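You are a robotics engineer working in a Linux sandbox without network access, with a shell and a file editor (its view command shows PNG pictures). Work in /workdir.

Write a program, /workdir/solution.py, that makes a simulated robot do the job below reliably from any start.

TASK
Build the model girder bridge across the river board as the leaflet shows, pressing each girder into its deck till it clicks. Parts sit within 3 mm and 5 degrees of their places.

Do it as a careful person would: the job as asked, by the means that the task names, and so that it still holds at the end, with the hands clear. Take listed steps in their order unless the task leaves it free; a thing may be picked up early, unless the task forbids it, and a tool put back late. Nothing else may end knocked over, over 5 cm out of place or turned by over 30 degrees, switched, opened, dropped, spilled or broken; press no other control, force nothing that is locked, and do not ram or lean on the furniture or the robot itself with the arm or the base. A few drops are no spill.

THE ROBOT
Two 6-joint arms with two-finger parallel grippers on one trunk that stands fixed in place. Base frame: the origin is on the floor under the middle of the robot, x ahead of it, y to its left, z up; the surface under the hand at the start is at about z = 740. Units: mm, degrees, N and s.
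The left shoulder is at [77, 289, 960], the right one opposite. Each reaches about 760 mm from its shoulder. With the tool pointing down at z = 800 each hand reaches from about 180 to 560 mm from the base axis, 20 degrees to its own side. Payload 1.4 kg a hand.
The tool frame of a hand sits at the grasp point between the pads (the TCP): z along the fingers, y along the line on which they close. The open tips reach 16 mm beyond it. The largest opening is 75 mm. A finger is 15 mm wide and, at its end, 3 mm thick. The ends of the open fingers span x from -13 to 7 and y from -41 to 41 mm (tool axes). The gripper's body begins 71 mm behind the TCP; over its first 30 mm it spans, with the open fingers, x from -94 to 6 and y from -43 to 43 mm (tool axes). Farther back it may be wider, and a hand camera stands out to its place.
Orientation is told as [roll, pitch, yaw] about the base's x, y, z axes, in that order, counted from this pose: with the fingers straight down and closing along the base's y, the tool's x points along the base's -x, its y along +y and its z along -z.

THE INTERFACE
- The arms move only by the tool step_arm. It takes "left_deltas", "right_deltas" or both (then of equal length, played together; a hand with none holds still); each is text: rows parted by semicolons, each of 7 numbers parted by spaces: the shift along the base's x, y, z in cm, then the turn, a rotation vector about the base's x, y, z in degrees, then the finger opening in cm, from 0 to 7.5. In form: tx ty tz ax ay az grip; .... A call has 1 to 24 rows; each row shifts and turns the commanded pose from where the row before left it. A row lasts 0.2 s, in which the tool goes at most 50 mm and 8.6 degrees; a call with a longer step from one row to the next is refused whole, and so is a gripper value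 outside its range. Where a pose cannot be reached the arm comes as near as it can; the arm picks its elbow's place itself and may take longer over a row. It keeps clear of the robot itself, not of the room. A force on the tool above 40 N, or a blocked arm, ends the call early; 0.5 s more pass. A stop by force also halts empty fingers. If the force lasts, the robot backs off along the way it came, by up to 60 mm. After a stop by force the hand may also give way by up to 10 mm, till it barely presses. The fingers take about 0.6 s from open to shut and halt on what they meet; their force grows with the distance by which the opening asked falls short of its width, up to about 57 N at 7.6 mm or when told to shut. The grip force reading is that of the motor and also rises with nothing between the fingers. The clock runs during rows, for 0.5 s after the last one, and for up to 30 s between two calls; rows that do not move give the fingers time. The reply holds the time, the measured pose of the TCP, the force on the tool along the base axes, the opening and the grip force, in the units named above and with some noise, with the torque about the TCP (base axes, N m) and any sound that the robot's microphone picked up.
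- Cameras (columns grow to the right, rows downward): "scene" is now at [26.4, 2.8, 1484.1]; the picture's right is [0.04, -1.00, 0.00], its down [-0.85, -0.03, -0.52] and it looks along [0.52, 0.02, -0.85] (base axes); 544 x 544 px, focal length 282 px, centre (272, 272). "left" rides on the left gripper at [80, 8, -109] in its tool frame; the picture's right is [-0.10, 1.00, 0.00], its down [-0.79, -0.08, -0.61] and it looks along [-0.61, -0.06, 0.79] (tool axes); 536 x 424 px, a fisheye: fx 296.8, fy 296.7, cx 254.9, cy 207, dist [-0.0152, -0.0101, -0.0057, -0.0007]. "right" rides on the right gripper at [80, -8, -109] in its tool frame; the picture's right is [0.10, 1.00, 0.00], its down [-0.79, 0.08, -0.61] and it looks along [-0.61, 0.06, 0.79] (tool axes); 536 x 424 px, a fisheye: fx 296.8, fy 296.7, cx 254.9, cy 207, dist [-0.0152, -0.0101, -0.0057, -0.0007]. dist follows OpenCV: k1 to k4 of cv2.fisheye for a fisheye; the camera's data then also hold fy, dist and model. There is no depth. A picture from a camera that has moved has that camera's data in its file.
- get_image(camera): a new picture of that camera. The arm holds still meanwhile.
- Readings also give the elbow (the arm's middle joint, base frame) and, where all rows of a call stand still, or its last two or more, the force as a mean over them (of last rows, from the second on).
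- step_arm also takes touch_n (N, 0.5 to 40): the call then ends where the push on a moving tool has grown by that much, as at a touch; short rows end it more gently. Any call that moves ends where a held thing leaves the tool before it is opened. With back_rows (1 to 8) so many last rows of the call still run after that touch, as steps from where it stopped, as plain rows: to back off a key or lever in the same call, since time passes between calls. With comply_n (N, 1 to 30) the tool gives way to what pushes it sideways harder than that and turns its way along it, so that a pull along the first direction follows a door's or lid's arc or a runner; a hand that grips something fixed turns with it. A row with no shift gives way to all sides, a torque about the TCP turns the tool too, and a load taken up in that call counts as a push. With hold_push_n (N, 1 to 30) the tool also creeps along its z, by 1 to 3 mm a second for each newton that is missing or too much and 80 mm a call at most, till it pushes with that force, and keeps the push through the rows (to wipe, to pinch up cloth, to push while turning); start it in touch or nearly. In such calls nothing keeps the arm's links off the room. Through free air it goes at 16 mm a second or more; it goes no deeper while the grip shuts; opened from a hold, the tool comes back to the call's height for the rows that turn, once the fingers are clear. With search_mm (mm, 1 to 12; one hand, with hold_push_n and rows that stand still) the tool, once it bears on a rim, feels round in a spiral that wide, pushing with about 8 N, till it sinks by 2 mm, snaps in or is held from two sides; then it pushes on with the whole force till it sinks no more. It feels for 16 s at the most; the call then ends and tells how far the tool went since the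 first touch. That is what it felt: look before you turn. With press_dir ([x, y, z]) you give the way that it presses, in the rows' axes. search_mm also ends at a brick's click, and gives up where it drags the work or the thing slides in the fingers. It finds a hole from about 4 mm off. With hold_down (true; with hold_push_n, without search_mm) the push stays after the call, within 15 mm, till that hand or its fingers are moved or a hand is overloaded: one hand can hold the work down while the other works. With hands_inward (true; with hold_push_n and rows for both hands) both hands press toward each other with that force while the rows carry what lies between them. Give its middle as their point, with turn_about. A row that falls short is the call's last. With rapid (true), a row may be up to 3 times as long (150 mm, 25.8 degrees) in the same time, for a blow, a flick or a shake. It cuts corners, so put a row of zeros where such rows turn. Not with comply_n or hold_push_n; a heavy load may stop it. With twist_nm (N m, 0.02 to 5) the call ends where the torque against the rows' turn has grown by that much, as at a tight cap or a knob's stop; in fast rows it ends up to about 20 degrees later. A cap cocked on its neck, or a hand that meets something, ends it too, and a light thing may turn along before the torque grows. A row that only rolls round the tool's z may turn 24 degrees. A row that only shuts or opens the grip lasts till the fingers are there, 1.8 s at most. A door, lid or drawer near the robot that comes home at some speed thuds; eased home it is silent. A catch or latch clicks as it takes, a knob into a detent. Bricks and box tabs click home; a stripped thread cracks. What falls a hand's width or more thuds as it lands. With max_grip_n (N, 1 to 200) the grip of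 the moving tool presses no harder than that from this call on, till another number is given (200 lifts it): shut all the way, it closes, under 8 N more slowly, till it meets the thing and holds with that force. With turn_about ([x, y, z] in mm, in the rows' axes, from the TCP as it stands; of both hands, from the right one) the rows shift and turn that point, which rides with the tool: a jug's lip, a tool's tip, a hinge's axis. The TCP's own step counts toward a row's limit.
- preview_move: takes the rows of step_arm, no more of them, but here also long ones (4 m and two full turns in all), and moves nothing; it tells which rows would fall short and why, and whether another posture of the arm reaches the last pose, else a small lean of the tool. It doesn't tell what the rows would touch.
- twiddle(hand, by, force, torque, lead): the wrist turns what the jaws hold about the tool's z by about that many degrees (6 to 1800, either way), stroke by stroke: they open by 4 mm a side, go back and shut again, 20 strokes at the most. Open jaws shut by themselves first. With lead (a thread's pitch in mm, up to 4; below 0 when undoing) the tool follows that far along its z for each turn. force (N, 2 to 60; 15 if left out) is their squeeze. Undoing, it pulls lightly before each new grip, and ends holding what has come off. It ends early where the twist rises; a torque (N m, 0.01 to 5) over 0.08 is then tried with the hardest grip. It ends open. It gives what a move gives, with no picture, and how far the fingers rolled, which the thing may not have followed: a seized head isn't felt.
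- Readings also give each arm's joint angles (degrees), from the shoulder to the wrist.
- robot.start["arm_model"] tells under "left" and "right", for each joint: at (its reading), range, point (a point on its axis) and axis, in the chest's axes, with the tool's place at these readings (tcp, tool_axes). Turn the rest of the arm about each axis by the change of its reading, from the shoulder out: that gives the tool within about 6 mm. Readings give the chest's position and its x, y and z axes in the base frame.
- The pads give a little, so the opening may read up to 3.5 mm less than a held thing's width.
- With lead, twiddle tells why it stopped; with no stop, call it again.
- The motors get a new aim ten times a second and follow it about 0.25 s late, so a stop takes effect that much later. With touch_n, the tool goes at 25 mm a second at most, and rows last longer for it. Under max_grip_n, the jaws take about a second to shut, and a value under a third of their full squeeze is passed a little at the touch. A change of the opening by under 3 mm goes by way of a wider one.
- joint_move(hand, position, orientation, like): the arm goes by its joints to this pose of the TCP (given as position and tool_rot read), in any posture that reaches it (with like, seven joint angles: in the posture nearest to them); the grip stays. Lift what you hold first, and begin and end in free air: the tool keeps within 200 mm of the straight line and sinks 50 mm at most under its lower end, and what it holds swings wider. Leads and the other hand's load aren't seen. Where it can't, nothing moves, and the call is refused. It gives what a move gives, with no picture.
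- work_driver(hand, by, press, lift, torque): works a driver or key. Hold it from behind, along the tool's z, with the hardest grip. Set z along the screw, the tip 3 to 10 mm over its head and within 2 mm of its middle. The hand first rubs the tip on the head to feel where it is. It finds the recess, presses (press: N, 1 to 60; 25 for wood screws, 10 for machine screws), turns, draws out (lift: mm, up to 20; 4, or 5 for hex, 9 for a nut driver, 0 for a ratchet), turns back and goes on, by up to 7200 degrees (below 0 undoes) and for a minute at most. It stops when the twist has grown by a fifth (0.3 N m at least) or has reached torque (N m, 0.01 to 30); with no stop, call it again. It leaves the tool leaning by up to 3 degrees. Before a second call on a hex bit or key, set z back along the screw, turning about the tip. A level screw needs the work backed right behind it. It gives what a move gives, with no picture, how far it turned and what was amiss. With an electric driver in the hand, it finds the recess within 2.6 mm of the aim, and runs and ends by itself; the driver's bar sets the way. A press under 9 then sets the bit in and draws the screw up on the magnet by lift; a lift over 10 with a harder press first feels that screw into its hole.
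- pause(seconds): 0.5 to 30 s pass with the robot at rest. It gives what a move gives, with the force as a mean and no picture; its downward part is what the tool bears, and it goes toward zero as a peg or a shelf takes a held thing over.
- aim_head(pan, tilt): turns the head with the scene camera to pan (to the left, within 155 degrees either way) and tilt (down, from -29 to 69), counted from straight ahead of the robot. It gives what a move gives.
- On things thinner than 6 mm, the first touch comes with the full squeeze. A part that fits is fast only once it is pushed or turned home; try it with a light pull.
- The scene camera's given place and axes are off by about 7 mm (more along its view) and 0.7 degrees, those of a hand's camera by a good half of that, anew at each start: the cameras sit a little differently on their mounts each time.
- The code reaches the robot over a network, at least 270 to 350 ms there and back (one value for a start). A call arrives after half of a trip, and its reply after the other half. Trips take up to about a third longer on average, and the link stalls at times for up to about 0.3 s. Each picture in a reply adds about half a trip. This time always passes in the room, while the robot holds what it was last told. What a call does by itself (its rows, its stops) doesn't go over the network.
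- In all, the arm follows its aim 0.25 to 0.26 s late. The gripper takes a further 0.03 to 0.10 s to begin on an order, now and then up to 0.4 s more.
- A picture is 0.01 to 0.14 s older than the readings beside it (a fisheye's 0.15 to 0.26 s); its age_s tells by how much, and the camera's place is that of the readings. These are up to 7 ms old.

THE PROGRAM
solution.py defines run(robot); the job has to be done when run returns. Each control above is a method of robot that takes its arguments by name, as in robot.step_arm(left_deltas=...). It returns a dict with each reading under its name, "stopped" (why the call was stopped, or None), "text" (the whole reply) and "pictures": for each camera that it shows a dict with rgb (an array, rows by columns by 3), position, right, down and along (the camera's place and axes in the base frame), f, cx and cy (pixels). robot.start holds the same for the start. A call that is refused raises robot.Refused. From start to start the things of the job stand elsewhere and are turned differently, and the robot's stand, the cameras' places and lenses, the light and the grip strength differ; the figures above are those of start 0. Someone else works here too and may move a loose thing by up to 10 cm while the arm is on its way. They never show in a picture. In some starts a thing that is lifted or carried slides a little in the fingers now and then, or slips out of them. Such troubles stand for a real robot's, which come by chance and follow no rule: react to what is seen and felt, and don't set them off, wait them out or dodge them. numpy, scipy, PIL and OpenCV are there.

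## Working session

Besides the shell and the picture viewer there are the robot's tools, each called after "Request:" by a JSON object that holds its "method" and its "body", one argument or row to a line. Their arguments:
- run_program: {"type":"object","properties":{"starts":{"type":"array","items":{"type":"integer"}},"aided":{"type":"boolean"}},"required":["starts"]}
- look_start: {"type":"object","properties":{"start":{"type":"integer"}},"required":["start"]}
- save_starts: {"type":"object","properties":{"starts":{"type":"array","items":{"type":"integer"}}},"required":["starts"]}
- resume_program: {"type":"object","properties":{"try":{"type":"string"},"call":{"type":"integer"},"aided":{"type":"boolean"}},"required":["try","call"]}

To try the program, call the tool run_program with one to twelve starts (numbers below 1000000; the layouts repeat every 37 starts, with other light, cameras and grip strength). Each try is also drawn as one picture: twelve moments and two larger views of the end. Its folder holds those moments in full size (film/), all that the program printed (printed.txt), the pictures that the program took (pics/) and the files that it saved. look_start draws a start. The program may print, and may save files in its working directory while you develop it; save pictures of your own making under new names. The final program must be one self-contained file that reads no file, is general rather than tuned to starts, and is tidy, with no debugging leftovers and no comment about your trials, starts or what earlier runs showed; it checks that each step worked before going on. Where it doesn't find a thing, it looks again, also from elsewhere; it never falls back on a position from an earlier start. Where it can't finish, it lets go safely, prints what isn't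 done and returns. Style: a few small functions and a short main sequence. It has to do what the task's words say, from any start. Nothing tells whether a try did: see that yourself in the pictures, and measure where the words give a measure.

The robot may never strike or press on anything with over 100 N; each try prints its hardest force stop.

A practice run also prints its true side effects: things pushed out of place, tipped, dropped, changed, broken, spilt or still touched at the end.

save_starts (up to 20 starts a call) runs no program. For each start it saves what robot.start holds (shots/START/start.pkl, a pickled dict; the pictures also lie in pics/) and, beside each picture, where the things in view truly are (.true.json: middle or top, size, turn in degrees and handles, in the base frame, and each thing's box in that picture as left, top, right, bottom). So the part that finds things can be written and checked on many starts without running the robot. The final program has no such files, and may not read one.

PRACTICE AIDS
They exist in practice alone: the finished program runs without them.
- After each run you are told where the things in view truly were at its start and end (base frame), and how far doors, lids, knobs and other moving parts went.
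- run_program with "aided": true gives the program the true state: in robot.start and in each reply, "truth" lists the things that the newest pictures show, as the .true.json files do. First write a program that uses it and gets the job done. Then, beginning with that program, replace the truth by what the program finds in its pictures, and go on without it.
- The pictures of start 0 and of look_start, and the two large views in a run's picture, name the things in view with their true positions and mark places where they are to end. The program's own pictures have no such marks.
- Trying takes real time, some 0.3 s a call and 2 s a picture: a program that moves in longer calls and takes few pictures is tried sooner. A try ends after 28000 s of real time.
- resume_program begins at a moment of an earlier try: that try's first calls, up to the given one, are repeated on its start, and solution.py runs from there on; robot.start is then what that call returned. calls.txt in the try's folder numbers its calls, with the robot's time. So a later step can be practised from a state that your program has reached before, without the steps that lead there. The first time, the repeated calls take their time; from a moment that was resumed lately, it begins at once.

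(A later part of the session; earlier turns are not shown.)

Request:
{"method": "run_program", "body": {
  "starts": [1,3,9,13,17,24,27,30],
  "aided": true
}}

```text
start 1: the program ran to its end; ended at 88 s after 40 calls; force stops 0; side effects: none; picture: runs/012_start1/film.png
truly, at the start (base frame, mm): river board middle [635.0, 35.0, 755.0], turned -84.0 degrees; stone abutment middle [429.0, 312.0, 779.0], turned -105.0 degrees; stone abutment middle [374.0, 420.0, 773.0], turned -131.0 degrees; pointed pier footing middle [505.0, 470.0, 759.0], turned 158.0 degrees; stone pier middle [355.0, 322.0, 762.0], turned 2.0 degrees; top bracing middle [392.0, -45.0, 757.0], turned -90.0 degrees; top bracing middle [392.0, 105.0, 757.0], turned -90.0 degrees; bridge deck middle [478.0, -78.0, 760.0], turned -90.0 degrees; bridge deck middle [478.0, 138.0, 760.0], turned -90.0 degrees; lattice girder middle [490.0, -319.0, 787.0], turned -98.0 degrees; lattice girder middle [540.0, -326.0, 787.0], turned -98.0 degrees; lattice girder middle [589.0, -332.0, 787.0], turned -98.0 degrees; lattice girder middle [639.0, -339.0, 787.0], turned -98.0 degrees; deck board middle [435.0, 30.0, 746.0], turned -90.0 degrees; masonry board middle [545.0, 370.0, 743.0], turned -90.0 degrees; girder board middle [564.0, -329.0, 750.0], turned -98.0 degrees
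truly, at the end (base frame, mm): river board middle [635.0, 35.0, 755.0], turned -84.0 degrees; stone abutment middle [429.0, 312.0, 779.0], turned -105.0 degrees; stone abutment middle [374.0, 420.0, 773.0], turned -131.0 degrees; pointed pier footing middle [505.0, 470.0, 759.0], turned 158.0 degrees; stone pier middle [355.0, 322.0, 762.0], turned 2.0 degrees; top bracing middle [392.0, -45.0, 757.0], turned -90.0 degrees; top bracing middle [392.0, 105.0, 757.0], turned -90.0 degrees; bridge deck middle [478.0, -78.0, 760.0], turned -90.0 degrees; bridge deck middle [478.0, 138.0, 760.0], turned -90.0 degrees; lattice girder middle [490.0, -319.0, 787.0], turned -98.0 degrees; lattice girder middle [540.0, -326.0, 787.0], turned -98.0 degrees; lattice girder middle [589.0, -332.0, 787.0], turned -98.0 degrees; lattice girder middle [639.0, -339.0, 787.0], turned -98.0 degrees; masonry board middle [545.0, 370.0, 743.0], turned -90.0 degrees; deck board middle [435.0, 30.0, 746.0], turned -90.0 degrees; girder board middle [564.0, -329.0, 750.0], turned -98.0 degrees
2.12  2.33 -2.47 -1.55  1.71] cam[-0.74 -0.29 -0.11 -0.02  0.01  0.07] 0.0s
  #30 pier q0.68 d[ 1.5   0.76 -2.04  0.35 -1.73  0.65] cam[-0.15 -0.12  0.22  0.01  0.02  0.01] 0.1s
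  swing left 31 at [539.   402.45 923.93] miss [ 0.86 -0.64  0.74  0.32 -0.21 -0.29] q [ 12.  46. -36.  62.  -0.  -1.]
  #32 river board q0.80 d[-1.82 -2.18  1.33 -0.21 -0.08 -0.38] cam[-0.08 -0.05  0.17  0.2   0.08  0.37] 0.1s
  swing left 33 at [412.41 303.81 860.9 ] miss [-1.38  0.25  0.42 -0.01  0.21  0.27] q [ 1. 25. 11. 46. -0. -1.]
  #34 abutment q0.43 d[-0.41  0.55 -1.11 -0.63  0.05 -0.2 ] cam[ 0.18 -0.62  0.56 -0.15 -0.12 -0.02] 0.1s
  swing left 35 at [309.56 387.6  890.93] miss [-0.37  0.43  1.99  0.01 -0.36  0.42] q [19. -4. 39. 37.  0. -2.]
  #36 abutment q0.49 d[ 0.95  0.77  0.94 -0.24 -0.09 -0.3 ] cam[-0.5  -0.63 -0.52 -0.14  0.11  0.07] 0.1s
  swing left 37 at [442.91 437.92 896.5 ] miss [-0.67  0.23 -1.39 -0.2   0.58 -0.32] q [19. 25.  3. 43.  0. -2.]
  #38 footing q0.70 d[-0.36 -0.01  0.09 -0.32 -0.31  0.01] cam[ 0.13 -0.02  0.01  0.01 -0.03 -0.06] 0.1s
  swing left 39 at [307.89 310.97 904.14] miss [-0.27 -1.26 -1.01 -0.2  -0.07  0.16] q [ 3.  0. 31. 51. -0. -1.]
  #40 pier q0.69 d[-0.31 -0.83 -2.33 -0.17  0.41 -0.13] cam[ 0.05  0.13  0.78  0.07 -0.11  0.06] 0.0s
right hand [ 269.87 -441.62  974.58] 145.5742005530543
left hand [308.39 312.58 906.1 ] -175.7430145668772
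river board [636.06  34.02 740.2 ] 5.9711051411300335
rack [ 563.77 -329.89  740.04] -8.015637458334545
abutment [432.01 312.06 743.24] 164.32412116079462
abutment [376.12 421.86 735.81] 138.46949586155256
footing [509.55 471.98 741.59] -110.29086040226669
pier [356.46 322.66 736.92] 92.59245925468542
deck [476.15 -78.68 754.03] -0.6430458817017188
deck [477.03 136.44 754.09] -0.26853490365055993
girder [ 488.85 -319.04  746.9 ] -7.996128075205782
girder [ 538.47 -326.08  746.92] -8.004099358409055
girder [ 588.46 -333.15  747.05] -8.043382481606583
girder [ 637.96 -340.17  747.18] -7.990455831572754
bracing [391.94 -43.34 750.37] -0.15004339496399954
bracing [392.44 106.99 751.23] -0.3903843902771963
calls 40 t 87.8 cpu 7
right [ 5.86 -1.75 -3.28  0.25 -0.08 -0.29] [-0.8  -0.29  0.19  2.33  1.77  2.05 -0.   -0.03  0.01 -0.02 -0.03  0.07 -0.03  0.27  0.02  0.26  0.08  0.21] [-2.52  3.49  7.39 -0.16  0.08 -0.24]
left [-7.68  0.88 -1.71  0.42 -0.41 -0.04] [-0.12 -0.76  0.71 -1.88  0.05 -0.22  0.01 -0.1  -0.06  0.05  0.05 -0.05 -0.08  0.43  0.02  0.14  0.1  -0.09] [-4.39 -2.01  0.3  -0.11 -0.14  0.17]

start 3: the program ran to its end; ended at 100 s after 41 calls; force stops 0; side effects: none; picture: runs/012_start3/film.png
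truly, at the start (base frame, mm): river board middle [579.0, -77.0, 755.0], turned -92.0 degrees; stone abutment middle [687.0, 215.0, 773.0], turned 74.0 degrees; stone abutment middle [654.0, 383.0, 773.0], turned 157.0 degrees; pointed pier footing middle [372.0, 300.0, 760.0], turned -67.0 degrees; stone pier middle [407.0, 183.0, 766.0], turned -84.0 degrees; top bracing middle [342.0, -145.0, 757.0], turned -90.0 degrees; top bracing middle [342.0, 5.0, 757.0], turned -90.0 degrees; bridge deck middle [317.0, -304.0, 752.0], turned 79.0 degrees; bridge deck middle [428.0, 38.0, 760.0], turned -90.0 degrees; lattice girder middle [448.0, -457.0, 787.0], turned -85.0 degrees; lattice girder middle [498.0, -453.0, 787.0], turned -85.0 degrees; lattice girder middle [548.0, -449.0, 787.0], turned -85.0 degrees; lattice girder middle [598.0, -444.0, 787.0], turned -85.0 degrees; deck board middle [385.0, -70.0, 746.0], turned -90.0 degrees; girder board middle [523.0, -451.0, 750.0], turned -85.0 degrees; masonry board middle [491.0, 285.0, 743.0], turned -83.0 degrees
truly, at the end (base frame, mm): river board middle [579.0, -77.0, 755.0], turned -92.0 degrees; stone abutment middle [687.0, 215.0, 773.0], turned 74.0 degrees; stone abutment middle [654.0, 383.0, 773.0], turned 157.0 degrees; pointed pier footing middle [372.0, 300.0, 760.0], turned -67.0 degrees; stone pier middle [407.0, 183.0, 766.0], turned -84.0 degrees; top bracing middle [342.0, -145.0, 757.0], turned -90.0 degrees; top bracing middle [342.0, 5.0, 757.0], turned -90.0 degrees; bridge deck middle [317.0, -304.0, 752.0], turned 79.0 degrees; bridge deck middle [428.0, 38.0, 760.0], turned -90.0 degrees; lattice girder middle [448.0, -457.0, 787.0], turned -85.0 degrees; lattice girder middle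 [498.0, -453.0, 787.0], turned -85.0 degrees; lattice girder middle [548.0, -449.0, 787.0], turned -85.0 degrees; lattice girder middle [598.0, -444.0, 787.0], turned -85.0 degrees; masonry board middle [491.0, 285.0, 743.0], turned -83.0 degrees; deck board middle [385.0, -70.0, 746.0], turned -90.0 degrees; girder board middle [523.0, -451.0, 750.0], turned -85.0 degrees
 #33 abutment q0.41 d[ 3.69  0.04 -0.97 -0.13 -2.49  2.29] cam[-0.47 -0.03  0.11  0.01  0.01  0.03] 0.0s
  #33 abutment q0.58 d[ 2.92 -0.21 -0.42  0.85 -2.74  0.74] cam[-0.4   0.    0.07  0.    0.01  0.03] 0.0s
  #33 abutment q0.38 d[0. 0. 0. 0. 0. 0.] cam[0. 0. 0. 0. 0. 0.] 0.0s
  #33 abutment q0.47 d[-0.08  3.85 -0.71  1.87  1.69  1.09] cam[ 0.22 -0.26 -0.02 -0.   -0.   -0.04] 0.0s
  swing left 34 at [592.03 220.22 879.29] miss [-0.39 -2.14  3.02 -0.14 -0.02 -0.2 ] q [ -8.  46. -23.  36.  -1.   1.]
  #35 abutment q0.62 d[ 0.04 -0.82  2.16 -0.76  0.06 -0.26] cam[-0.32  0.19 -0.88  0.09  0.18 -0.03] 0.0s
  swing left 36 at [581.79 368.3  893.93] miss [ 0.41  1.52 -1.65 -0.23  0.64  0.32] q [  8.  54. -44.  59.  -1.   2.]
  #37 abutment q0.49 d[ 0.57 -0.72  2.14 -0.29 -0.92 -0.26] cam[-0.32  0.07 -0.58  0.03  0.21  0.05] 0.1s
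  swing left 38 at [350.17 292.43 861.3 ] miss [-0.13 -0.04 -0.62  0.33 -0.13 -0.  ] q [-1. 11. 29. 39. -2.  1.]
  #39 footing q0.61 d[-1.39  0.25 -0.5   0.38  0.98 -0.17] cam[ 0.4  -0.14  0.35 -0.04 -0.2   0.05] 0.1s
  swing left 40 at [403.22 174.5  859.91] miss [ 0.34 -1.37  0.31  0.11  0.12 -0.43] q [-19.  35.  -3.  57.  -2.   1.]
  #41 pier q0.55 d[-1.93  3.16 -5.75  1.69  0.05  0.2 ] cam[ 1.17 -1.39  1.87 -0.62 -0.72  0.03] 0.1s
right hand [ 268.77 -440.76  974.19] 145.58144762889012
left hand [405.28 173.46 862.61] 161.56239116345049
river board [577.5  -77.46 739.92] -1.7785186732330842
rack [ 520.54 -451.4   740.13] 4.7594054424301655
abutment [688.62 214.14 740.26] -15.514541156280238
abutment [653.43 386.12 740.32] 67.86370184187832
footing [369.25 299.97 744.78] 23.74557728087954
pier [409.18 180.47 738.51] 6.223236971643976
deck [ 313.4  -303.97  743.53] 168.81956141058077
deck [425.02  36.83 753.18] -0.2566454850375943
girder [ 445.72 -457.44  747.07] 4.74108984878923
girder [ 495.52 -453.43  747.13] 4.741223976041313
girder [ 545.45 -449.43  747.23] 4.7308614233571475
girder [ 595.45 -445.39  747.36] 4.770546391833818
bracing [ 339.64 -144.37  750.82] -0.035433975291202055
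bracing [339.87   6.32 750.86] -0.1276309854374861
calls 41 t 98.8 cpu 7
right [13.77  0.64  0.36  0.13 -0.32 -0.14] [-0.38  0.2   1.16  3.44  0.56 -0.38 -0.   -0.02 -0.01 -0.   -0.06  0.05  0.15  0.07 -0.07  0.37  0.   -0.08] [-6.8   0.75 -2.71  0.04 -0.62  0.16]
left [ 0.55 -1.02 -5.4   0.43 -0.52 -0.04] [-0.12 -0.68  0.28  1.38  1.01 -2.06 -0.05 -0.31 -0.28 -0.22 -0.29 -0.11 -0.13  0.28 -0.14  0.23  0.12 -0.11] [-6.18 -1.08 10.34  0.01 -0.35  0.3 ]

start 9: the program ran to its end; ended at 92 s after 42 calls; force stops 0; side effects: none; picture: runs/012_start9/film.png
truly, at the start (base frame, mm): river board middle [647.0, -81.0, 755.0], turned -93.0 degrees; stone abutment middle [512.0, 218.0, 779.0], turned -89.0 degrees; stone abutment middle [650.0, 429.0, 773.0], turned -162.0 degrees; pointed pier footing middle [413.0, 348.0, 759.0], turned -131.0 degrees; stone pier middle [365.0, 196.0, 762.0], turned 121.0 degrees; top bracing middle [392.0, -145.0, 757.0], turned -90.0 degrees; top bracing middle [392.0, 5.0, 757.0], turned -90.0 degrees; bridge deck middle [478.0, -178.0, 760.0], turned -90.0 degrees; bridge deck middle [478.0, 38.0, 760.0], turned -90.0 degrees; lattice girder middle [487.0, -440.0, 787.0], turned -101.0 degrees; lattice girder middle [536.0, -449.0, 787.0], turned -101.0 degrees; lattice girder middle [585.0, -459.0, 787.0], turned -101.0 degrees; lattice girder middle [634.0, -468.0, 787.0], turned -101.0 degrees; deck board middle [435.0, -70.0, 746.0], turned -90.0 degrees; masonry board middle [545.0, 270.0, 743.0], turned -90.0 degrees; girder board middle [560.0, -454.0, 750.0], turned -101.0 degrees
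truly, at the end (base frame, mm): river board middle [647.0, -81.0, 755.0], turned -93.0 degrees; stone abutment middle [512.0, 218.0, 779.0], turned -89.0 degrees; stone abutment middle [650.0, 429.0, 773.0], turned -162.0 degrees; pointed pier footing middle [413.0, 348.0, 759.0], turned -131.0 degrees; stone pier middle [365.0, 196.0, 762.0], turned 121.0 degrees; top bracing middle [392.0, -145.0, 757.0], turned -90.0 degrees; top bracing middle [392.0, 5.0, 757.0], turned -90.0 degrees; bridge deck middle [478.0, -178.0, 760.0], turned -90.0 degrees; bridge deck middle [478.0, 38.0, 760.0], turned -90.0 degrees; lattice girder middle [487.0, -440.0, 787.0], turned -101.0 degrees; lattice girder middle [536.0, -449.0, 787.0], turned -101.0 degrees; lattice girder middle [585.0, -459.0, 787.0], turned -101.0 degrees; lattice girder middle [634.0, -468.0, 787.0], turned -101.0 degrees; masonry board middle [545.0, 270.0, 743.0], turned -90.0 degrees; deck board middle [435.0, -70.0, 746.0], turned -90.0 degrees; girder board middle [560.0, -454.0, 750.0], turned -101.0 degrees
am[-0.22 -0.16 -0.35 -0.03 -0.    0.02] 0.0s
  #32 pier q0.66 d[ 2.11 -0.56 -3.64  0.32 -1.01  1.04] cam[-0.22 -0.05  0.47  0.02  0.03  0.02] 0.0s
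  swing left 33 at [549.47 308.01 923.1 ] miss [-0.4  -0.6   1.73  0.19 -0.42 -0.14] q [  1.  45. -34.  61.  -1.   2.]
  #34 river board q0.78 d[ 0.04 -0.92  1.55 -0.02 -0.29 -0.37] cam[-0.88 -0.39 -0.34  0.02  0.29  0.32] 0.1s
  swing left 35 at [495.86 212.79 858.58] miss [ 1.05  1.38 -0.77 -0.12  0.13 -0.12] q [-12.  44. -20.  56.  -1.   2.]
  #36 abutment q0.54 d[-2.67  3.19  0.95  0.14  0.23  0.92] cam[ 1.04 -1.09 -0.39 -0.26 -0.27 -0.36] 0.1s
  swing left 37 at [556.74 402.83 880.67] miss [ 0.71 -0.8   0.56 -0.09 -0.07  0.08] q [ 11.  39. -12.  34.   0.   2.]
  #38 abutment q0.52 d[ 5.1   2.48 -0.19  0.89 -0.64  2.17] cam[-1.42 -0.5  -0.35 -0.1   0.33 -0.01] 0.1s
  swing left 39 at [395.77 339.21 859.48] miss [-1.85 -1.7  -0.56 -0.35  0.47  0.02] q [ 7. 21. 16. 43. -0.  1.]
  #40 footing q0.69 d[-0.4  -1.03 -0.78 -0.22 -0.33 -0.22] cam[ 0.28  0.29  0.33  0.14 -0.09  0.09] 0.1s
  swing left 41 at [299.75 230.63 891.35] miss [ 1.43 -0.58  1.5  -0.43 -0.38 -0.56] q [-15.  -8.  42.  38.  -7.  20.]
  #42 pier q0.68 d[-0.38 -1.43 -2.51  0.47  0.25  0.14] cam[ 0.16  0.4   0.76  0.12 -0.14  0.07] 0.0s
right hand [ 268.72 -439.42  973.79] 145.1713810305615
left hand [298.75 231.87 890.67] 146.66975593009036
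river board [649.45 -80.94 740.06] -2.5441686530859733
rack [ 562.59 -454.75  740.21] -10.913216237214714
abutment [516.11 217.31 743.37] -179.23229447751584
abutment [653.19 433.52 739.5 ] 109.52569904050934
footing [414.86 349.78 742.73] -40.71801966197168
pier [366.95 195.11 735.46] -147.71126069350225
deck [ 478.21 -178.81  753.8 ] -0.4033867168204284
deck [477.54  36.17 754.49] 0.034539072009681746
girder [ 488.5  -440.32  747.1 ] -10.866557674000322
girder [ 537.64 -449.84  747.16] -10.900931259009004
girder [ 587.19 -459.47  747.3 ] -10.85825040537877
girder [ 636.28 -469.03  747.43] -10.903577921164162
bracing [ 394.1  -144.15  749.3 ] 0.36548762091470444
bracing [393.57   6.6  750.57] -0.09812128405053785
calls 42 t 91.5 cpu 7
right [-6.8  -2.72 -3.14  0.11 -0.36 -0.13] [-0.36 -0.76  0.68 -1.6   1.59  1.13  0.   -0.07 -0.03 -0.02 -0.01  0.03  0.15  0.33  0.01  0.04 -0.05  0.08] [-3.05  3.03  0.55 -0.77 -0.28 -0.04]
left [-4.59  0.1  -4.68  0.53 -1.02  0.06] [ 0.16 -0.02  0.05 -0.14  0.25 -2.43  0.04 -0.07 -0.04  0.03  0.12  0.02  0.04  0.2  -0.03  0.    0.   -0.22] [ 3.17 -0.1   0.76  0.07 -0.19  0.06]

start 13: the program ran to its end; ended at 94 s after 41 calls; force stops 0; side effects: none; picture: runs/012_start13/film.png
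truly, at the start (base frame, mm): river board middle [501.0, -14.0, 755.0], turned -90.0 degrees; stone abutment middle [293.0, 438.0, 773.0], turned 68.0 degrees; stone abutment middle [476.0, 437.0, 776.0], turned 5.0 degrees; pointed pier footing middle [463.0, 283.0, 760.0], turned -115.0 degrees; stone pier middle [589.0, 339.0, 762.0], turned 139.0 degrees; top bracing middle [242.0, -95.0, 757.0], turned -90.0 degrees; top bracing middle [242.0, 55.0, 757.0], turned -90.0 degrees; bridge deck middle [328.0, -128.0, 760.0], turned -90.0 degrees; bridge deck middle [267.0, 263.0, 753.0], turned -118.0 degrees; lattice girder middle [348.0, -391.0, 787.0], turned -87.0 degrees; lattice girder middle [398.0, -388.0, 787.0], turned -87.0 degrees; lattice girder middle [448.0, -386.0, 787.0], turned -87.0 degrees; lattice girder middle [498.0, -383.0, 787.0], turned -87.0 degrees; deck board middle [285.0, -20.0, 746.0], turned -90.0 degrees; girder board middle [423.0, -387.0, 750.0], turned -87.0 degrees; masonry board middle [395.0, 320.0, 743.0], turned -90.0 degrees
truly, at the end (base frame, mm): river board middle [501.0, -14.0, 755.0], turned -90.0 degrees; stone abutment middle [293.0, 438.0, 773.0], turned 68.0 degrees; stone abutment middle [476.0, 437.0, 776.0], turned 5.0 degrees; pointed pier footing middle [463.0, 283.0, 760.0], turned -115.0 degrees; stone pier middle [589.0, 339.0, 762.0], turned 139.0 degrees; top bracing middle [242.0, -95.0, 757.0], turned -90.0 degrees; top bracing middle [242.0, 55.0, 757.0], turned -90.0 degrees; bridge deck middle [328.0, -128.0, 760.0], turned -90.0 degrees; bridge deck middle [267.0, 263.0, 753.0], turned -118.0 degrees; lattice girder middle [348.0, -391.0, 787.0], turned -87.0 degrees; lattice girder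 middle [398.0, -388.0, 787.0], turned -87.0 degrees; lattice girder middle [448.0, -386.0, 787.0], turned -87.0 degrees; lattice girder middle [498.0, -383.0, 787.0], turned -87.0 degrees; masonry board middle [395.0, 320.0, 743.0], turned -90.0 degrees; girder board middle [423.0, -387.0, 750.0], turned -87.0 degrees; bridge leaflet middle [717.0, 2.0, 873.0], turned -83.0 degrees
-1.14  2.8  -1.93  0.08] cam[ 0.54 -0.12  0.01 -0.01  0.   -0.05] 0.0s
  swing left 32 at [399.88 360.27 923.67] miss [ 1.06 -0.12  1.45  0.32 -0.36 -0.24] q [11. 10. 18. 43. -0. -2.]
  #33 river board q0.79 d[ 1.55 -2.11  1.38 -0.15 -0.39 -0.38] cam[-1.65  0.18  0.92  0.14  0.38  0.32] 0.1s
  #33 pier q0.72 d[ 3.67  2.71 -1.4   2.01 -0.51  1.89] cam[-0.29 -0.22  0.08  0.01  0.    0.  ] 0.0s
  swing left 34 at [263.34 371.48 891.02] miss [-2.1   0.32 -0.38 -0.07  0.18  0.99] q [ 17. -15.  47.  43.  13. -43.]
  #35 abutment q0.74 d[0.04 4.75 0.75 1.01 0.02 0.09] cam[-0.34 -1.39  0.76 -0.72 -0.06 -0.09] 0.1s
  swing left 36 at [410.76 406.58 894.31] miss [ 0.51 -1.55 -1.11 -0.52  0.05 -0.93] q [17. 15. 17. 37.  1. -3.]
  #37 abutment q0.65 d[ 0.46 -0.5   2.81 -0.29 -0.42 -0.09] cam[-0.29  0.14 -0.91  0.01  0.27 -0.06] 0.1s
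  swing left 38 at [440.27 278.99 861.95] miss [-1.86 -0.09 -1.17 -0.12  0.48  0.01] q [-3. 29.  5. 46. -1. -2.]
  #39 footing q0.63 d[ 1.41 -2.01  2.2  -1.66  1.78  0.44] cam[-1.04  0.9  -0.54  0.28  0.45 -0.07] 0.1s
  swing left 40 at [519.09 327.95 893.43] miss [-0.21  0.34 -0.09  0.01  0.06  0.28] q [  4.  35. -12.  46.  -1.  -2.]
  #41 pier q0.70 d[-1.3   0.79 -0.52 -0.15 -0.8  -0.21] cam[ 0.43 -0.49  0.53 -0.09 -0.17  0.01] 0.0s
right hand [ 269.72 -439.39  974.13] 144.94312538330703
left hand [519.94 327.03 894.4 ] -175.77068945242084
river board [501.06 -13.42 739.98] 0.060098198340785905
rack [ 423.11 -386.81  740.21] 2.992303614117745
abutment [292.86 440.7  735.48] -21.458409834865908
abutment [478.06 436.51 740.45] -84.71815894524117
footing [458.77 285.75 745.71] -24.58146668438396
pier [592.36 341.43 739.09] -129.30993548188385
deck [ 327.22 -128.54  752.58] 0.07466452815811998
deck [265.84 263.29 745.22] -27.897159759105946
girder [ 348.19 -390.4   747.14] 2.978415654333689
girder [ 398.11 -387.95  747.23] 2.9887530426821347
girder [ 448.14 -385.47  747.28] 2.9988878562749735
girder [ 498.22 -382.95  747.44] 2.9992000134423953
bracing [241.72 -95.39 751.4 ] 0.11118923211723657
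bracing [241.07  54.39 752.06] 0.08765387585738932
calls 41 t 93.0 cpu 6
right [-0.37 -1.85 -1.97 -0.09 -0.86 -0.12] [-0.33 -0.12  0.8  -0.33  1.55  0.31  0.   -0.04 -0.02 -0.02 -0.01 -0.03 -0.    0.41  0.01  0.2   0.09 -0.07] [-3.99  0.79  7.02 -0.21 -0.21 -0.3 ]
left [ 0.99 -1.34 -0.68  0.36 -1.28 -0.04] [-0.1   0.22  1.03  0.11  0.4   1.18 -0.01  0.04 -0.01  0.12  0.07  0.06 -0.14  0.54 -0.08  0.1   0.22  0.09] [ 0.69 -0.04  3.65 -0.33  0.18  0.2 ]

start 17: the program ran to its end; ended at 95 s after 41 calls; force stops 0; side effects: none; picture: runs/012_start17/film.png
truly, at the start (base frame, mm): river board middle [591.0, -12.0, 755.0], turned -90.0 degrees; stone abutment middle [641.0, 490.0, 773.0], turned 33.0 degrees; stone abutment middle [402.0, 422.0, 777.0], turned 19.0 degrees; pointed pier footing middle [389.0, 279.0, 760.0], turned 51.0 degrees; stone pier middle [548.0, 495.0, 762.0], turned 99.0 degrees; top bracing middle [336.0, -92.0, 757.0], turned -92.0 degrees; top bracing middle [342.0, 58.0, 757.0], turned -92.0 degrees; bridge deck middle [421.0, -166.0, 760.0], turned -93.0 degrees; bridge deck middle [429.0, 87.0, 760.0], turned -92.0 degrees; lattice girder middle [448.0, -419.0, 787.0], turned -82.0 degrees; lattice girder middle [498.0, -412.0, 787.0], turned -82.0 degrees; lattice girder middle [547.0, -405.0, 787.0], turned -82.0 degrees; lattice girder middle [597.0, -398.0, 787.0], turned -82.0 degrees; deck board middle [382.0, -19.0, 746.0], turned -92.0 degrees; girder board middle [523.0, -409.0, 750.0], turned -82.0 degrees; masonry board middle [495.0, 320.0, 743.0], turned -90.0 degrees
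truly, at the end (base frame, mm): river board middle [591.0, -12.0, 755.0], turned -90.0 degrees; stone abutment middle [641.0, 490.0, 773.0], turned 33.0 degrees; stone abutment middle [402.0, 422.0, 777.0], turned 19.0 degrees; pointed pier footing middle [389.0, 279.0, 760.0], turned 51.0 degrees; stone pier middle [548.0, 495.0, 762.0], turned 99.0 degrees; top bracing middle [336.0, -92.0, 757.0], turned -92.0 degrees; top bracing middle [342.0, 58.0, 757.0], turned -92.0 degrees; bridge deck middle [421.0, -166.0, 760.0], turned -93.0 degrees; bridge deck middle [429.0, 87.0, 760.0], turned -92.0 degrees; lattice girder middle [448.0, -419.0, 787.0], turned -82.0 degrees; lattice girder middle [498.0, -412.0, 787.0], turned -82.0 degrees; lattice girder middle [547.0, -405.0, 787.0], turned -82.0 degrees; lattice girder middle [597.0, -398.0, 787.0], turned -82.0 degrees; masonry board middle [495.0, 320.0, 743.0], turned -90.0 degrees; girder board middle [523.0, -409.0, 750.0], turned -82.0 degrees
98 -0.95 -3.05  0.09  0.14 -0.05] cam[ 0.16  0.1   0.31  0.01  0.02 -0.01] 0.0s
  #31 pier q0.71 d[-0.17  2.86 -0.63  2.6  -1.47 -0.04] cam[ 0.09 -0.17  0.04 -0.    0.   -0.01] 0.0s
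  swing left 32 at [488.76 361.19 923.27] miss [ 1.88  0.84  1.96  0.21 -0.48 -0.53] q [ 8. 29. -8. 50.  1.  0.]
  #33 river board q0.79 d[-0.53 -1.91 -0.02 -0.07 -0.17 -0.41] cam[-0.79  0.13  1.04  0.06  0.17  0.36] 0.1s
  swing left 34 at [553.52 454.32 878.88] miss [-0.15  0.22  0.33 -0.14 -0.33  0.16] q [ 17.  41. -15.  34.   1.   2.]
  #35 abutment q0.69 d[ 0.9   3.5   3.47  0.93 -0.91  0.98] cam[-0.44 -1.34 -1.32 -0.33  0.3  -0.22] 0.1s
  swing left 36 at [335.32 387.46 895.26] miss [-3.69 -4.11 -1.09 -0.31  0.77  0.19] q [18. -1. 35. 35.  1.  1.]
  #37 abutment q0.67 d[-0.24  0.45 -0.35  0.16 -0.07 -0.1 ] cam[ 0.16 -0.14  0.18 -0.08 -0.07  0.04] 0.1s
  swing left 38 at [367.54 271.22 860.28] miss [-1.11  0.95 -0.42 -0.1   0.11 -0.  ] q [-6. 15. 25. 40.  1.  1.]
  #39 footing q0.69 d[-1.29  0.09 -0.08  0.93 -0.62 -0.39] cam[ 0.76 -0.27 -0.1  -0.02 -0.17  0.26] 0.1s
  swing left 40 at [481.84 462.21 894.21] miss [ 2.39  0.81  0.4  -0.06 -0.13  0.04] q [20. 33. -9. 45.  1.  1.]
  #41 pier q0.66 d[ 1.87  2.02  0.29 -0.34 -0.84  0.02] cam[-0.42 -0.78 -0.28 -0.18  0.14 -0.1 ] 0.0s
right hand [ 269.63 -441.62  974.21] 145.18222100865592
left hand [478.91 460.21 893.13] -158.0622951603238
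river board [590.77 -12.61 739.99] -0.5036979714592587
rack [ 520.69 -409.15  740.16] 7.889490778036751
abutment [643.4  493.07 740.19] -56.696979949734164
abutment [403.15 419.99 740.69] -71.40812183463115
footing [387.9  278.28 743.77] 140.8022123616514
pier [549.04 498.08 739.05] -171.14925753265166
deck [ 420.17 -166.08  750.79] -2.664278031005509
deck [427.    85.06 753.15] -2.5820704149086744
girder [ 446.46 -419.16  747.1 ] 7.891005076706228
girder [ 496.02 -412.48  747.17] 7.907559790007495
girder [ 545.62 -405.73  747.25] 7.917811466393293
girder [ 595.18 -398.99  747.4 ] 7.857674314296368
bracing [334.67 -91.38 749.32] -2.422871069389748
bracing [340.91  58.28 750.65] -2.602702875086957
calls 41 t 94.1 cpu 7
right [ 6.41 -1.78 -2.31  0.17 -0.79 -0.23] [-0.65  0.01  1.17  1.65  1.79  0.27 -0.   -0.03 -0.01 -0.01 -0.07  0.03 -0.04  0.24 -0.12  0.26  0.07  0.03] [-6.28  1.96  3.33  0.03 -0.07 -0.1 ]
left [-1.42  1.28 -4.35  0.33 -1.29  0.06] [ 0.16  0.42  0.07  0.96 -0.64 -2.18 -0.05  0.04  0.04  0.06 -0.12 -0.1  -0.03  0.45 -0.14  0.18 -0.03 -0.18] [ 1.7  -3.82  0.96  0.28 -0.24  0.01]

start 24: the program ran to its end; ended at 95 s after 41 calls; force stops 0; side effects: none; picture: runs/012_start24/film.png
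truly, at the start (base frame, mm): river board middle [626.0, 29.0, 755.0], turned 89.0 degrees; stone abutment middle [711.0, 394.0, 773.0], turned -169.0 degrees; stone abutment middle [389.0, 339.0, 760.0], turned 179.0 degrees; pointed pier footing middle [524.0, 394.0, 760.0], turned -165.0 degrees; stone pier middle [381.0, 442.0, 762.0], turned 171.0 degrees; top bracing middle [392.0, -45.0, 757.0], turned -90.0 degrees; top bracing middle [392.0, 105.0, 757.0], turned -90.0 degrees; bridge deck middle [478.0, -78.0, 760.0], turned -90.0 degrees; bridge deck middle [478.0, 138.0, 760.0], turned -90.0 degrees; lattice girder middle [494.0, -364.0, 787.0], turned -85.0 degrees; lattice girder middle [544.0, -359.0, 787.0], turned -85.0 degrees; lattice girder middle [594.0, -355.0, 787.0], turned -85.0 degrees; lattice girder middle [643.0, -350.0, 787.0], turned -85.0 degrees; deck board middle [435.0, 30.0, 746.0], turned -90.0 degrees; masonry board middle [545.0, 370.0, 743.0], turned -90.0 degrees; girder board middle [569.0, -357.0, 750.0], turned -85.0 degrees
truly, at the end (base frame, mm): river board middle [626.0, 29.0, 755.0], turned 89.0 degrees; stone abutment middle [711.0, 394.0, 773.0], turned -169.0 degrees; stone abutment middle [389.0, 339.0, 760.0], turned 179.0 degrees; pointed pier footing middle [524.0, 394.0, 760.0], turned -165.0 degrees; stone pier middle [381.0, 442.0, 762.0], turned 171.0 degrees; top bracing middle [392.0, -45.0, 757.0], turned -90.0 degrees; top bracing middle [392.0, 105.0, 757.0], turned -90.0 degrees; bridge deck middle [478.0, -78.0, 760.0], turned -90.0 degrees; bridge deck middle [478.0, 138.0, 760.0], turned -90.0 degrees; lattice girder middle [494.0, -364.0, 787.0], turned -85.0 degrees; lattice girder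 middle [544.0, -359.0, 787.0], turned -85.0 degrees; lattice girder middle [594.0, -355.0, 787.0], turned -85.0 degrees; lattice girder middle [643.0, -350.0, 787.0], turned -85.0 degrees; masonry board middle [545.0, 370.0, 743.0], turned -90.0 degrees; girder board middle [569.0, -357.0, 750.0], turned -85.0 degrees; deck board middle [435.0, 30.0, 746.0], turned -90.0 degrees
.61 923.24] miss [ 2.84  1.35  2.49  0.35 -0.67  0.08] q [ 11.  43. -30.  60.   0.   2.]
  #33 river board q0.77 d[-1.45 -1.78  0.81 -0.13 -0.06 -0.37] cam[-0.32 -0.02  0.17  0.13  0.06  0.34] 0.1s
  #33 abutment q0.33 d[0. 0. 0. 0. 0. 0.] cam[0. 0. 0. 0. 0. 0.] 0.0s
  #33 abutment q0.48 d[4.62 1.51 1.32 0.66 1.64 0.58] cam[-0.49 -0.09 -0.04 -0.01  0.01  0.03] 0.1s
  swing left 34 at [306.25 320.83 887.83] miss [-1.73 -1.54  0.03 -0.06  0.32  0.4 ] q [ 5. -8. 43. 37.  0.  2.]
  #35 abutment q0.24 d[0. 0. 0. 0. 0. 0.] cam[0. 0. 0. 0. 0. 0.] 0.1s
  #35 abutment q0.24 d[0. 0. 0. 0. 0. 0.] cam[0. 0. 0. 0. 0. 0.] 0.1s
  swing left 36 at [619.49 372.94 880.6 ] miss [-1.1   1.62 -1.3  -0.21  0.03  0.03] q [  7.  57. -43.  49.   1.   2.]
  #37 abutment q0.51 d[ 1.81  2.52  1.46 -0.08 -0.39  0.09] cam[-0.7  -1.03 -0.48 -0.19  0.28 -0.25] 0.1s
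  swing left 38 at [489.83 378.15 859.14] miss [ 1.23  0.46  1.95 -0.1  -0.1  -0.1 ] q [10. 34. -1. 39.  1.  1.]
  #39 footing q0.69 d[-0.07  0.55  0.05  0.28 -0.42  0.3 ] cam[ 0.09 -0.12 -0.03 -0.04 -0.01 -0.08] 0.1s
  swing left 40 at [319.38 404.83 891.31] miss [-2.59 -1.29 -1.09  0.02  0.19 -0.18] q [21. -1. 35. 37.  1.  1.]
  #41 pier q0.67 d[-0.02 -0.5  -2.39 -0.32  0.18 -0.03] cam[ 0.04  0.18  0.8   0.11 -0.11 -0.  ] 0.0s
right hand [ 269.13 -439.37  975.07] 145.14139580994478
left hand [322.15 406.44 893.45] -156.04377941911318
river board [629.04  27.85 740.19] -0.9505320193706055
rack [ 570.95 -357.81  740.13] 4.996789533211469
abutment [379.5  338.22 733.29] -90.82416173989826
abutment [715.37 395.43 741.04] 101.42565081118612
footing [524.8  394.03 747.62] -74.30500310179069
pier [384.83 442.94 735.72] -98.70614389387859
deck [478.73 -79.27 753.35] -0.4786457081222226
deck [479.13 136.16 753.18] -0.20156732408100278
girder [ 495.44 -364.3   747.06] 5.05301944047946
girder [ 545.38 -360.09  747.08] 5.03862141326103
girder [ 595.66 -355.69  747.14] 5.060355723245643
girder [ 645.76 -351.44  747.32] 4.95845845549131
bracing [394.22 -44.89 750.75] -0.0011651788526165169
bracing [394.28 105.48 751.22] -0.16844444870066697
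calls 41 t 94.2 cpu 7
right [-3.59  0.52 -3.07 -0.02 -0.75  0.02] [ 0.04 -0.46  0.99 -1.27 -0.63  0.32 -0.   -0.03 -0.01 -0.03 -0.02  0.03  0.06  0.38 -0.02  0.02  0.   -0.03] [-6.49  0.51  6.54 -0.15 -0.03 -0.24]
left [-6.44 -0.19 -3.37  0.33 -0.79  0.06] [ 0.15 -0.49  0.64 -1.53 -0.23 -2.72 -0.02 -0.08 -0.05  0.05 -0.02  0.04 -0.09  0.41 -0.07  0.17  0.   -0.12] [-3.08 -1.69 -1.82  0.21 -0.24 -0.08]

start 27: the program ran to its end; ended at 95 s after 42 calls; force stops 0; side effects: none; picture: runs/012_start27/film.png
truly, at the start (base frame, mm): river board middle [570.0, -72.0, 755.0], turned -91.0 degrees; stone abutment middle [515.0, 431.0, 773.0], turned -154.0 degrees; stone abutment middle [575.0, 278.0, 779.0], turned -54.0 degrees; pointed pier footing middle [477.0, 240.0, 760.0], turned 172.0 degrees; stone pier middle [401.0, 338.0, 768.0], turned 78.0 degrees; top bracing middle [343.0, -143.0, 757.0], turned -89.0 degrees; top bracing middle [339.0, 7.0, 757.0], turned -89.0 degrees; bridge deck middle [426.0, -211.0, 760.0], turned -93.0 degrees; bridge deck middle [303.0, 272.0, 747.0], turned 87.0 degrees; lattice girder middle [437.0, -450.0, 787.0], turned -87.0 degrees; lattice girder middle [487.0, -448.0, 787.0], turned -87.0 degrees; lattice girder middle [537.0, -445.0, 787.0], turned -87.0 degrees; lattice girder middle [587.0, -442.0, 787.0], turned -87.0 degrees; masonry board middle [495.0, 270.0, 743.0], turned -90.0 degrees; girder board middle [512.0, -446.0, 750.0], turned -87.0 degrees
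truly, at the end (base frame, mm): river board middle [570.0, -72.0, 755.0], turned -91.0 degrees; stone abutment middle [515.0, 431.0, 773.0], turned -154.0 degrees; stone abutment middle [575.0, 278.0, 779.0], turned -54.0 degrees; pointed pier footing middle [477.0, 240.0, 760.0], turned 172.0 degrees; stone pier middle [401.0, 338.0, 768.0], turned 78.0 degrees; top bracing middle [343.0, -143.0, 757.0], turned -89.0 degrees; top bracing middle [339.0, 7.0, 757.0], turned -89.0 degrees; bridge deck middle [426.0, -211.0, 760.0], turned -93.0 degrees; bridge deck middle [303.0, 272.0, 747.0], turned 87.0 degrees; lattice girder middle [437.0, -450.0, 787.0], turned -87.0 degrees; lattice girder middle [487.0, -448.0, 787.0], turned -87.0 degrees; lattice girder middle [537.0, -445.0, 787.0], turned -87.0 degrees; lattice girder middle [587.0, -442.0, 787.0], turned -87.0 degrees; masonry board middle [495.0, 270.0, 743.0], turned -90.0 degrees; girder board middle [512.0, -446.0, 750.0], turned -87.0 degrees; deck board middle [384.0, -67.0, 746.0], turned -89.0 degrees
53 -1.43 -0.2   0.21  0.27] cam[ 0.23  0.    0.08  0.01 -0.   -0.02] 0.0s
  #32 pier q0.63 d[-4.73 -2.92  0.47 -4.99  0.48 -0.4 ] cam[ 0.59  0.41 -0.15 -0.   -0.02 -0.05] 0.0s
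  swing left 33 at [464.78 314.41 923.32] miss [ 0.29 -1.16  0.88  0.09 -0.44 -0.13] q [ 2. 21.  3. 44.  2. -6.]
  #34 river board q0.78 d[-1.96 -0.03 -0.15  0.07 -0.22 -0.47] cam[-0.24 -1.4   0.49 -0.07  0.22  0.47] 0.1s
  swing left 35 at [445.22 405.96 893.2 ] miss [ 1.56 -1.16 -0.98 -0.22  0.19 -0.2 ] q [15. 20. 11. 36.  2. -5.]
  #36 abutment q0.51 d[ 0.83  2.25  2.27  0.83 -0.94  1.02] cam[-0.41 -0.61 -0.72 -0.23  0.21 -0.11] 0.1s
  swing left 37 at [558.36 272.24 859.81] miss [-3.87 -1.69 -0.12 -0.23  0.52 -0.  ] q [ -4.  58. -46.  64.   2.  -5.]
  #38 abutment q0.54 d[-0.76  1.08  1.69 -0.56 -1.44  0.69] cam[ 0.15 -0.72 -0.19 -0.08  0.03 -0.15] 0.1s
  swing left 39 at [455.53 235.76 861.41] miss [ 1.45  1.75  1.77 -0.04 -0.56  0.22] q [-10.  32.   0.  45.   2.  -6.]
  #40 footing q0.73 d[-2.26 -0.06  1.06  0.36 -0.42  0.28] cam[ 0.73  0.1  -0.12  0.02 -0.16  0.05] 0.1s
  swing left 41 at [378.42 325.56 863.14] miss [-0.54 -1.3   0.38  0.1   0.32  0.19] q [ 4. 15. 24. 38.  2. -5.]
  #42 pier q0.61 d[ 0.23  2.5   0.43  0.61 -0.42  0.55] cam[-0.05 -0.59 -0.1  -0.34  0.04 -0.26] 0.1s
right hand [ 269.96 -440.    974.59] 144.75384451904998
left hand [378.84 325.32 862.57] -174.40494500503422
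river board [569.02 -72.4  739.88] -0.83366817773574
rack [ 511.08 -447.15  740.19] 2.909970159505014
abutment [514.05 434.77 739.24] 116.58565002429941
abutment [577.36 278.89 744.63] -143.26151737601003
footing [474.78 240.72 746.04] -97.52514406586529
pier [396.98 335.37 746.66] 167.88969358705165
deck [ 427.16 -210.31  749.07] -3.4545995679977546
deck [299.98 270.81 739.4 ] 177.0869684824967
girder [ 436.04 -450.78  747.09] 2.9188631136997523
girder [ 485.96 -448.37  747.17] 2.9311332427065233
girder [ 536.02 -445.97  747.3 ] 2.927590481094861
girder [ 586.17 -443.53  747.42] 2.930406750732415
bracing [ 342.93 -142.73  748.91] 1.34346707864084
bracing [339.24   7.59 749.29] 1.237504329564187
calls 42 t 94.0 cpu 6
right [ 0.23  0.6  -2.54 -0.02 -0.56 -0.04] [-0.1  -0.45  1.04  0.03  0.19 -1.58  0.   -0.02 -0.01 -0.03 -0.05  0.05  0.04  0.25 -0.03  0.13 -0.05 -0.05] [-1.92  2.01  2.82 -0.04 -0.26 -0.21]
left [ 6.88  0.06  0.    0.64 -0.75  0.23] [ 0.66  0.48  0.55  2.58 -2.33  4.09 -0.09  0.02 -0.01 -0.   -0.27  0.07  0.01  0.34 -0.11  0.26 -0.22  0.31] [-4.35  1.23  5.1   0.07 -0.08  0.44]

start 30: the program ran to its end; ended at 94 s after 41 calls; force stops 0; side effects: none; picture: runs/012_start30/film.png
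truly, at the start (base frame, mm): river board middle [551.0, -30.0, 755.0], turned -90.0 degrees; stone abutment middle [632.0, 259.0, 773.0], turned 2.0 degrees; stone abutment middle [521.0, 454.0, 773.0], turned 123.0 degrees; pointed pier footing middle [500.0, 254.0, 760.0], turned -103.0 degrees; stone pier middle [380.0, 361.0, 768.0], turned -142.0 degrees; top bracing middle [292.0, -95.0, 757.0], turned -90.0 degrees; top bracing middle [292.0, 55.0, 757.0], turned -90.0 degrees; bridge deck middle [290.0, -275.0, 752.0], turned 108.0 degrees; bridge deck middle [260.0, 222.0, 752.0], turned 86.0 degrees; lattice girder middle [402.0, -413.0, 787.0], turned -93.0 degrees; lattice girder middle [452.0, -415.0, 787.0], turned -93.0 degrees; lattice girder middle [502.0, -417.0, 787.0], turned -93.0 degrees; lattice girder middle [552.0, -420.0, 787.0], turned -93.0 degrees; deck board middle [335.0, -20.0, 746.0], turned -90.0 degrees; girder board middle [477.0, -416.0, 750.0], turned -93.0 degrees; masonry board middle [455.0, 300.0, 743.0], turned -89.0 degrees
truly, at the end (base frame, mm): river board middle [551.0, -30.0, 755.0], turned -90.0 degrees; stone abutment middle [632.0, 259.0, 773.0], turned 2.0 degrees; stone abutment middle [521.0, 454.0, 773.0], turned 123.0 degrees; pointed pier footing middle [500.0, 254.0, 760.0], turned -103.0 degrees; stone pier middle [380.0, 361.0, 768.0], turned -142.0 degrees; top bracing middle [292.0, -95.0, 757.0], turned -90.0 degrees; top bracing middle [292.0, 55.0, 757.0], turned -90.0 degrees; bridge deck middle [290.0, -275.0, 752.0], turned 108.0 degrees; bridge deck middle [260.0, 222.0, 752.0], turned 86.0 degrees; lattice girder middle [402.0, -413.0, 787.0], turned -93.0 degrees; lattice girder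 middle [452.0, -415.0, 787.0], turned -93.0 degrees; lattice girder middle [502.0, -417.0, 787.0], turned -93.0 degrees; lattice girder middle [552.0, -420.0, 787.0], turned -93.0 degrees; masonry board middle [455.0, 300.0, 743.0], turned -89.0 degrees; girder board middle [477.0, -416.0, 750.0], turned -93.0 degrees; deck board middle [335.0, -20.0, 746.0], turned -90.0 degrees
 [ 2.71 -0.45  1.1   0.17 -0.21 -0.47] q [ 8. 19.  6. 46. -1. -6.]
  #33 river board q0.79 d[-0.3  -1.61  0.61 -0.07 -0.28 -0.5 ] cam[-1.15 -0.46  0.83  0.06  0.28  0.44] 0.1s
  #33 abutment q0.45 d[ 4.68 -0.36 -2.88  0.05 -1.2  -0.2 ] cam[-0.65 -0.07  0.22  0.02  0.    0.05] 0.0s
  #33 abutment q0.68 d[ 3.28 -0.11 -1.35  0.01 -1.66 -0.51] cam[-0.44 -0.05  0.12  0.01  0.    0.03] 0.0s
  swing left 34 at [456.67 426.23 892.66] miss [-1.32  1.94  1.96 -0.24  0.04  0.18] q [18. 27.  2. 41. -1. -6.]
  #35 abutment q0.48 d[ 4.34  4.12 -1.09  1.35 -1.6   1.31] cam[-0.91 -0.92  0.25 -0.19  0.13 -0.15] 0.1s
  swing left 36 at [560.08 256.63 893.93] miss [-2.89 -1.59 -4.61  0.13  0.86  0.04] q [ -4.  47. -32.  54.  -1.  -5.]
  #37 abutment q0.71 d[-0.64 -1.27  2.64 -0.07 -0.58 -0.02] cam[ 0.23  0.65 -1.18  0.13  0.11  0.1 ] 0.1s
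  swing left 38 at [478.96 248.6  862.2 ] miss [-0.82 -0.33  2.88 -0.17 -0.63  0.17] q [ -6.  40. -11.  52.  -1.  -5.]
  #39 footing q0.68 d[ 0.2   0.85  3.18 -0.2  -1.16  1.19] cam[-0.34  0.03 -0.71  0.02  0.21 -0.05] 0.1s
  swing left 40 at [362.84 350.24 860.89] miss [-1.01  2.05 -2.94  0.09  0.49  0.39] q [10. 15. 25. 40. -1. -6.]
  #41 pier q0.64 d[-0.65  2.65  1.29  0.81 -0.52  0.19] cam[ 0.27 -0.69 -0.35 -0.4  -0.01 -0.13] 0.0s
right hand [ 269.68 -441.55  974.55] 145.3226924989506
left hand [364.15 346.64 863.42] -169.5454832297932
river board [548.81 -30.08 740.07] 0.11702848166195967
rack [ 474.06 -416.96  740.16] -2.866700077673465
abutment [527.84 459.24 735.78] 33.49647509725759
abutment [633.78 259.14 739.66] -88.39231173988308
footing [497.95 255.08 746.89] -12.757342465366452
pier [379.84 361.65 744.41] -51.876933321981156
deck [ 286.81 -275.19  742.73] -161.76548192079812
deck [258.37 221.4  741.18] 175.6764566840804
girder [ 398.98 -413.02  747.05] -2.8299777873782044
girder [ 448.97 -415.61  747.14] -2.8484889316901847
girder [ 498.96 -418.19  747.22] -2.8514481137113514
girder [ 549.16 -420.74  747.35] -2.8593965820991554
bracing [290.67 -93.03 747.67] 0.18744161141852025
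bracing [290.01  56.97 749.74] -0.06611025563852142
calls 41 t 93.7 cpu 6
right [ 5.8  -2.85 -1.28 -0.03 -0.51 -0.13] [-0.38 -0.33  1.23  1.45  1.28  2.49 -0.   -0.03 -0.   -0.   -0.01  0.01 -0.05  0.2  -0.02  0.3   0.06  0.07] [ 2.31 -3.22 -1.18 -0.09 -0.4   0.02]
left [-0.8  -2.86 -1.8   0.59 -1.27 -0.11] [-0.29 -0.09  1.19  0.01  0.64  4.68 -0.06  0.07  0.01  0.   -0.26 -0.02 -0.08  0.26 -0.08  0.14  0.09  0.27] [ 2.89  0.85  2.06  0.03 -0.21  0.29]
```

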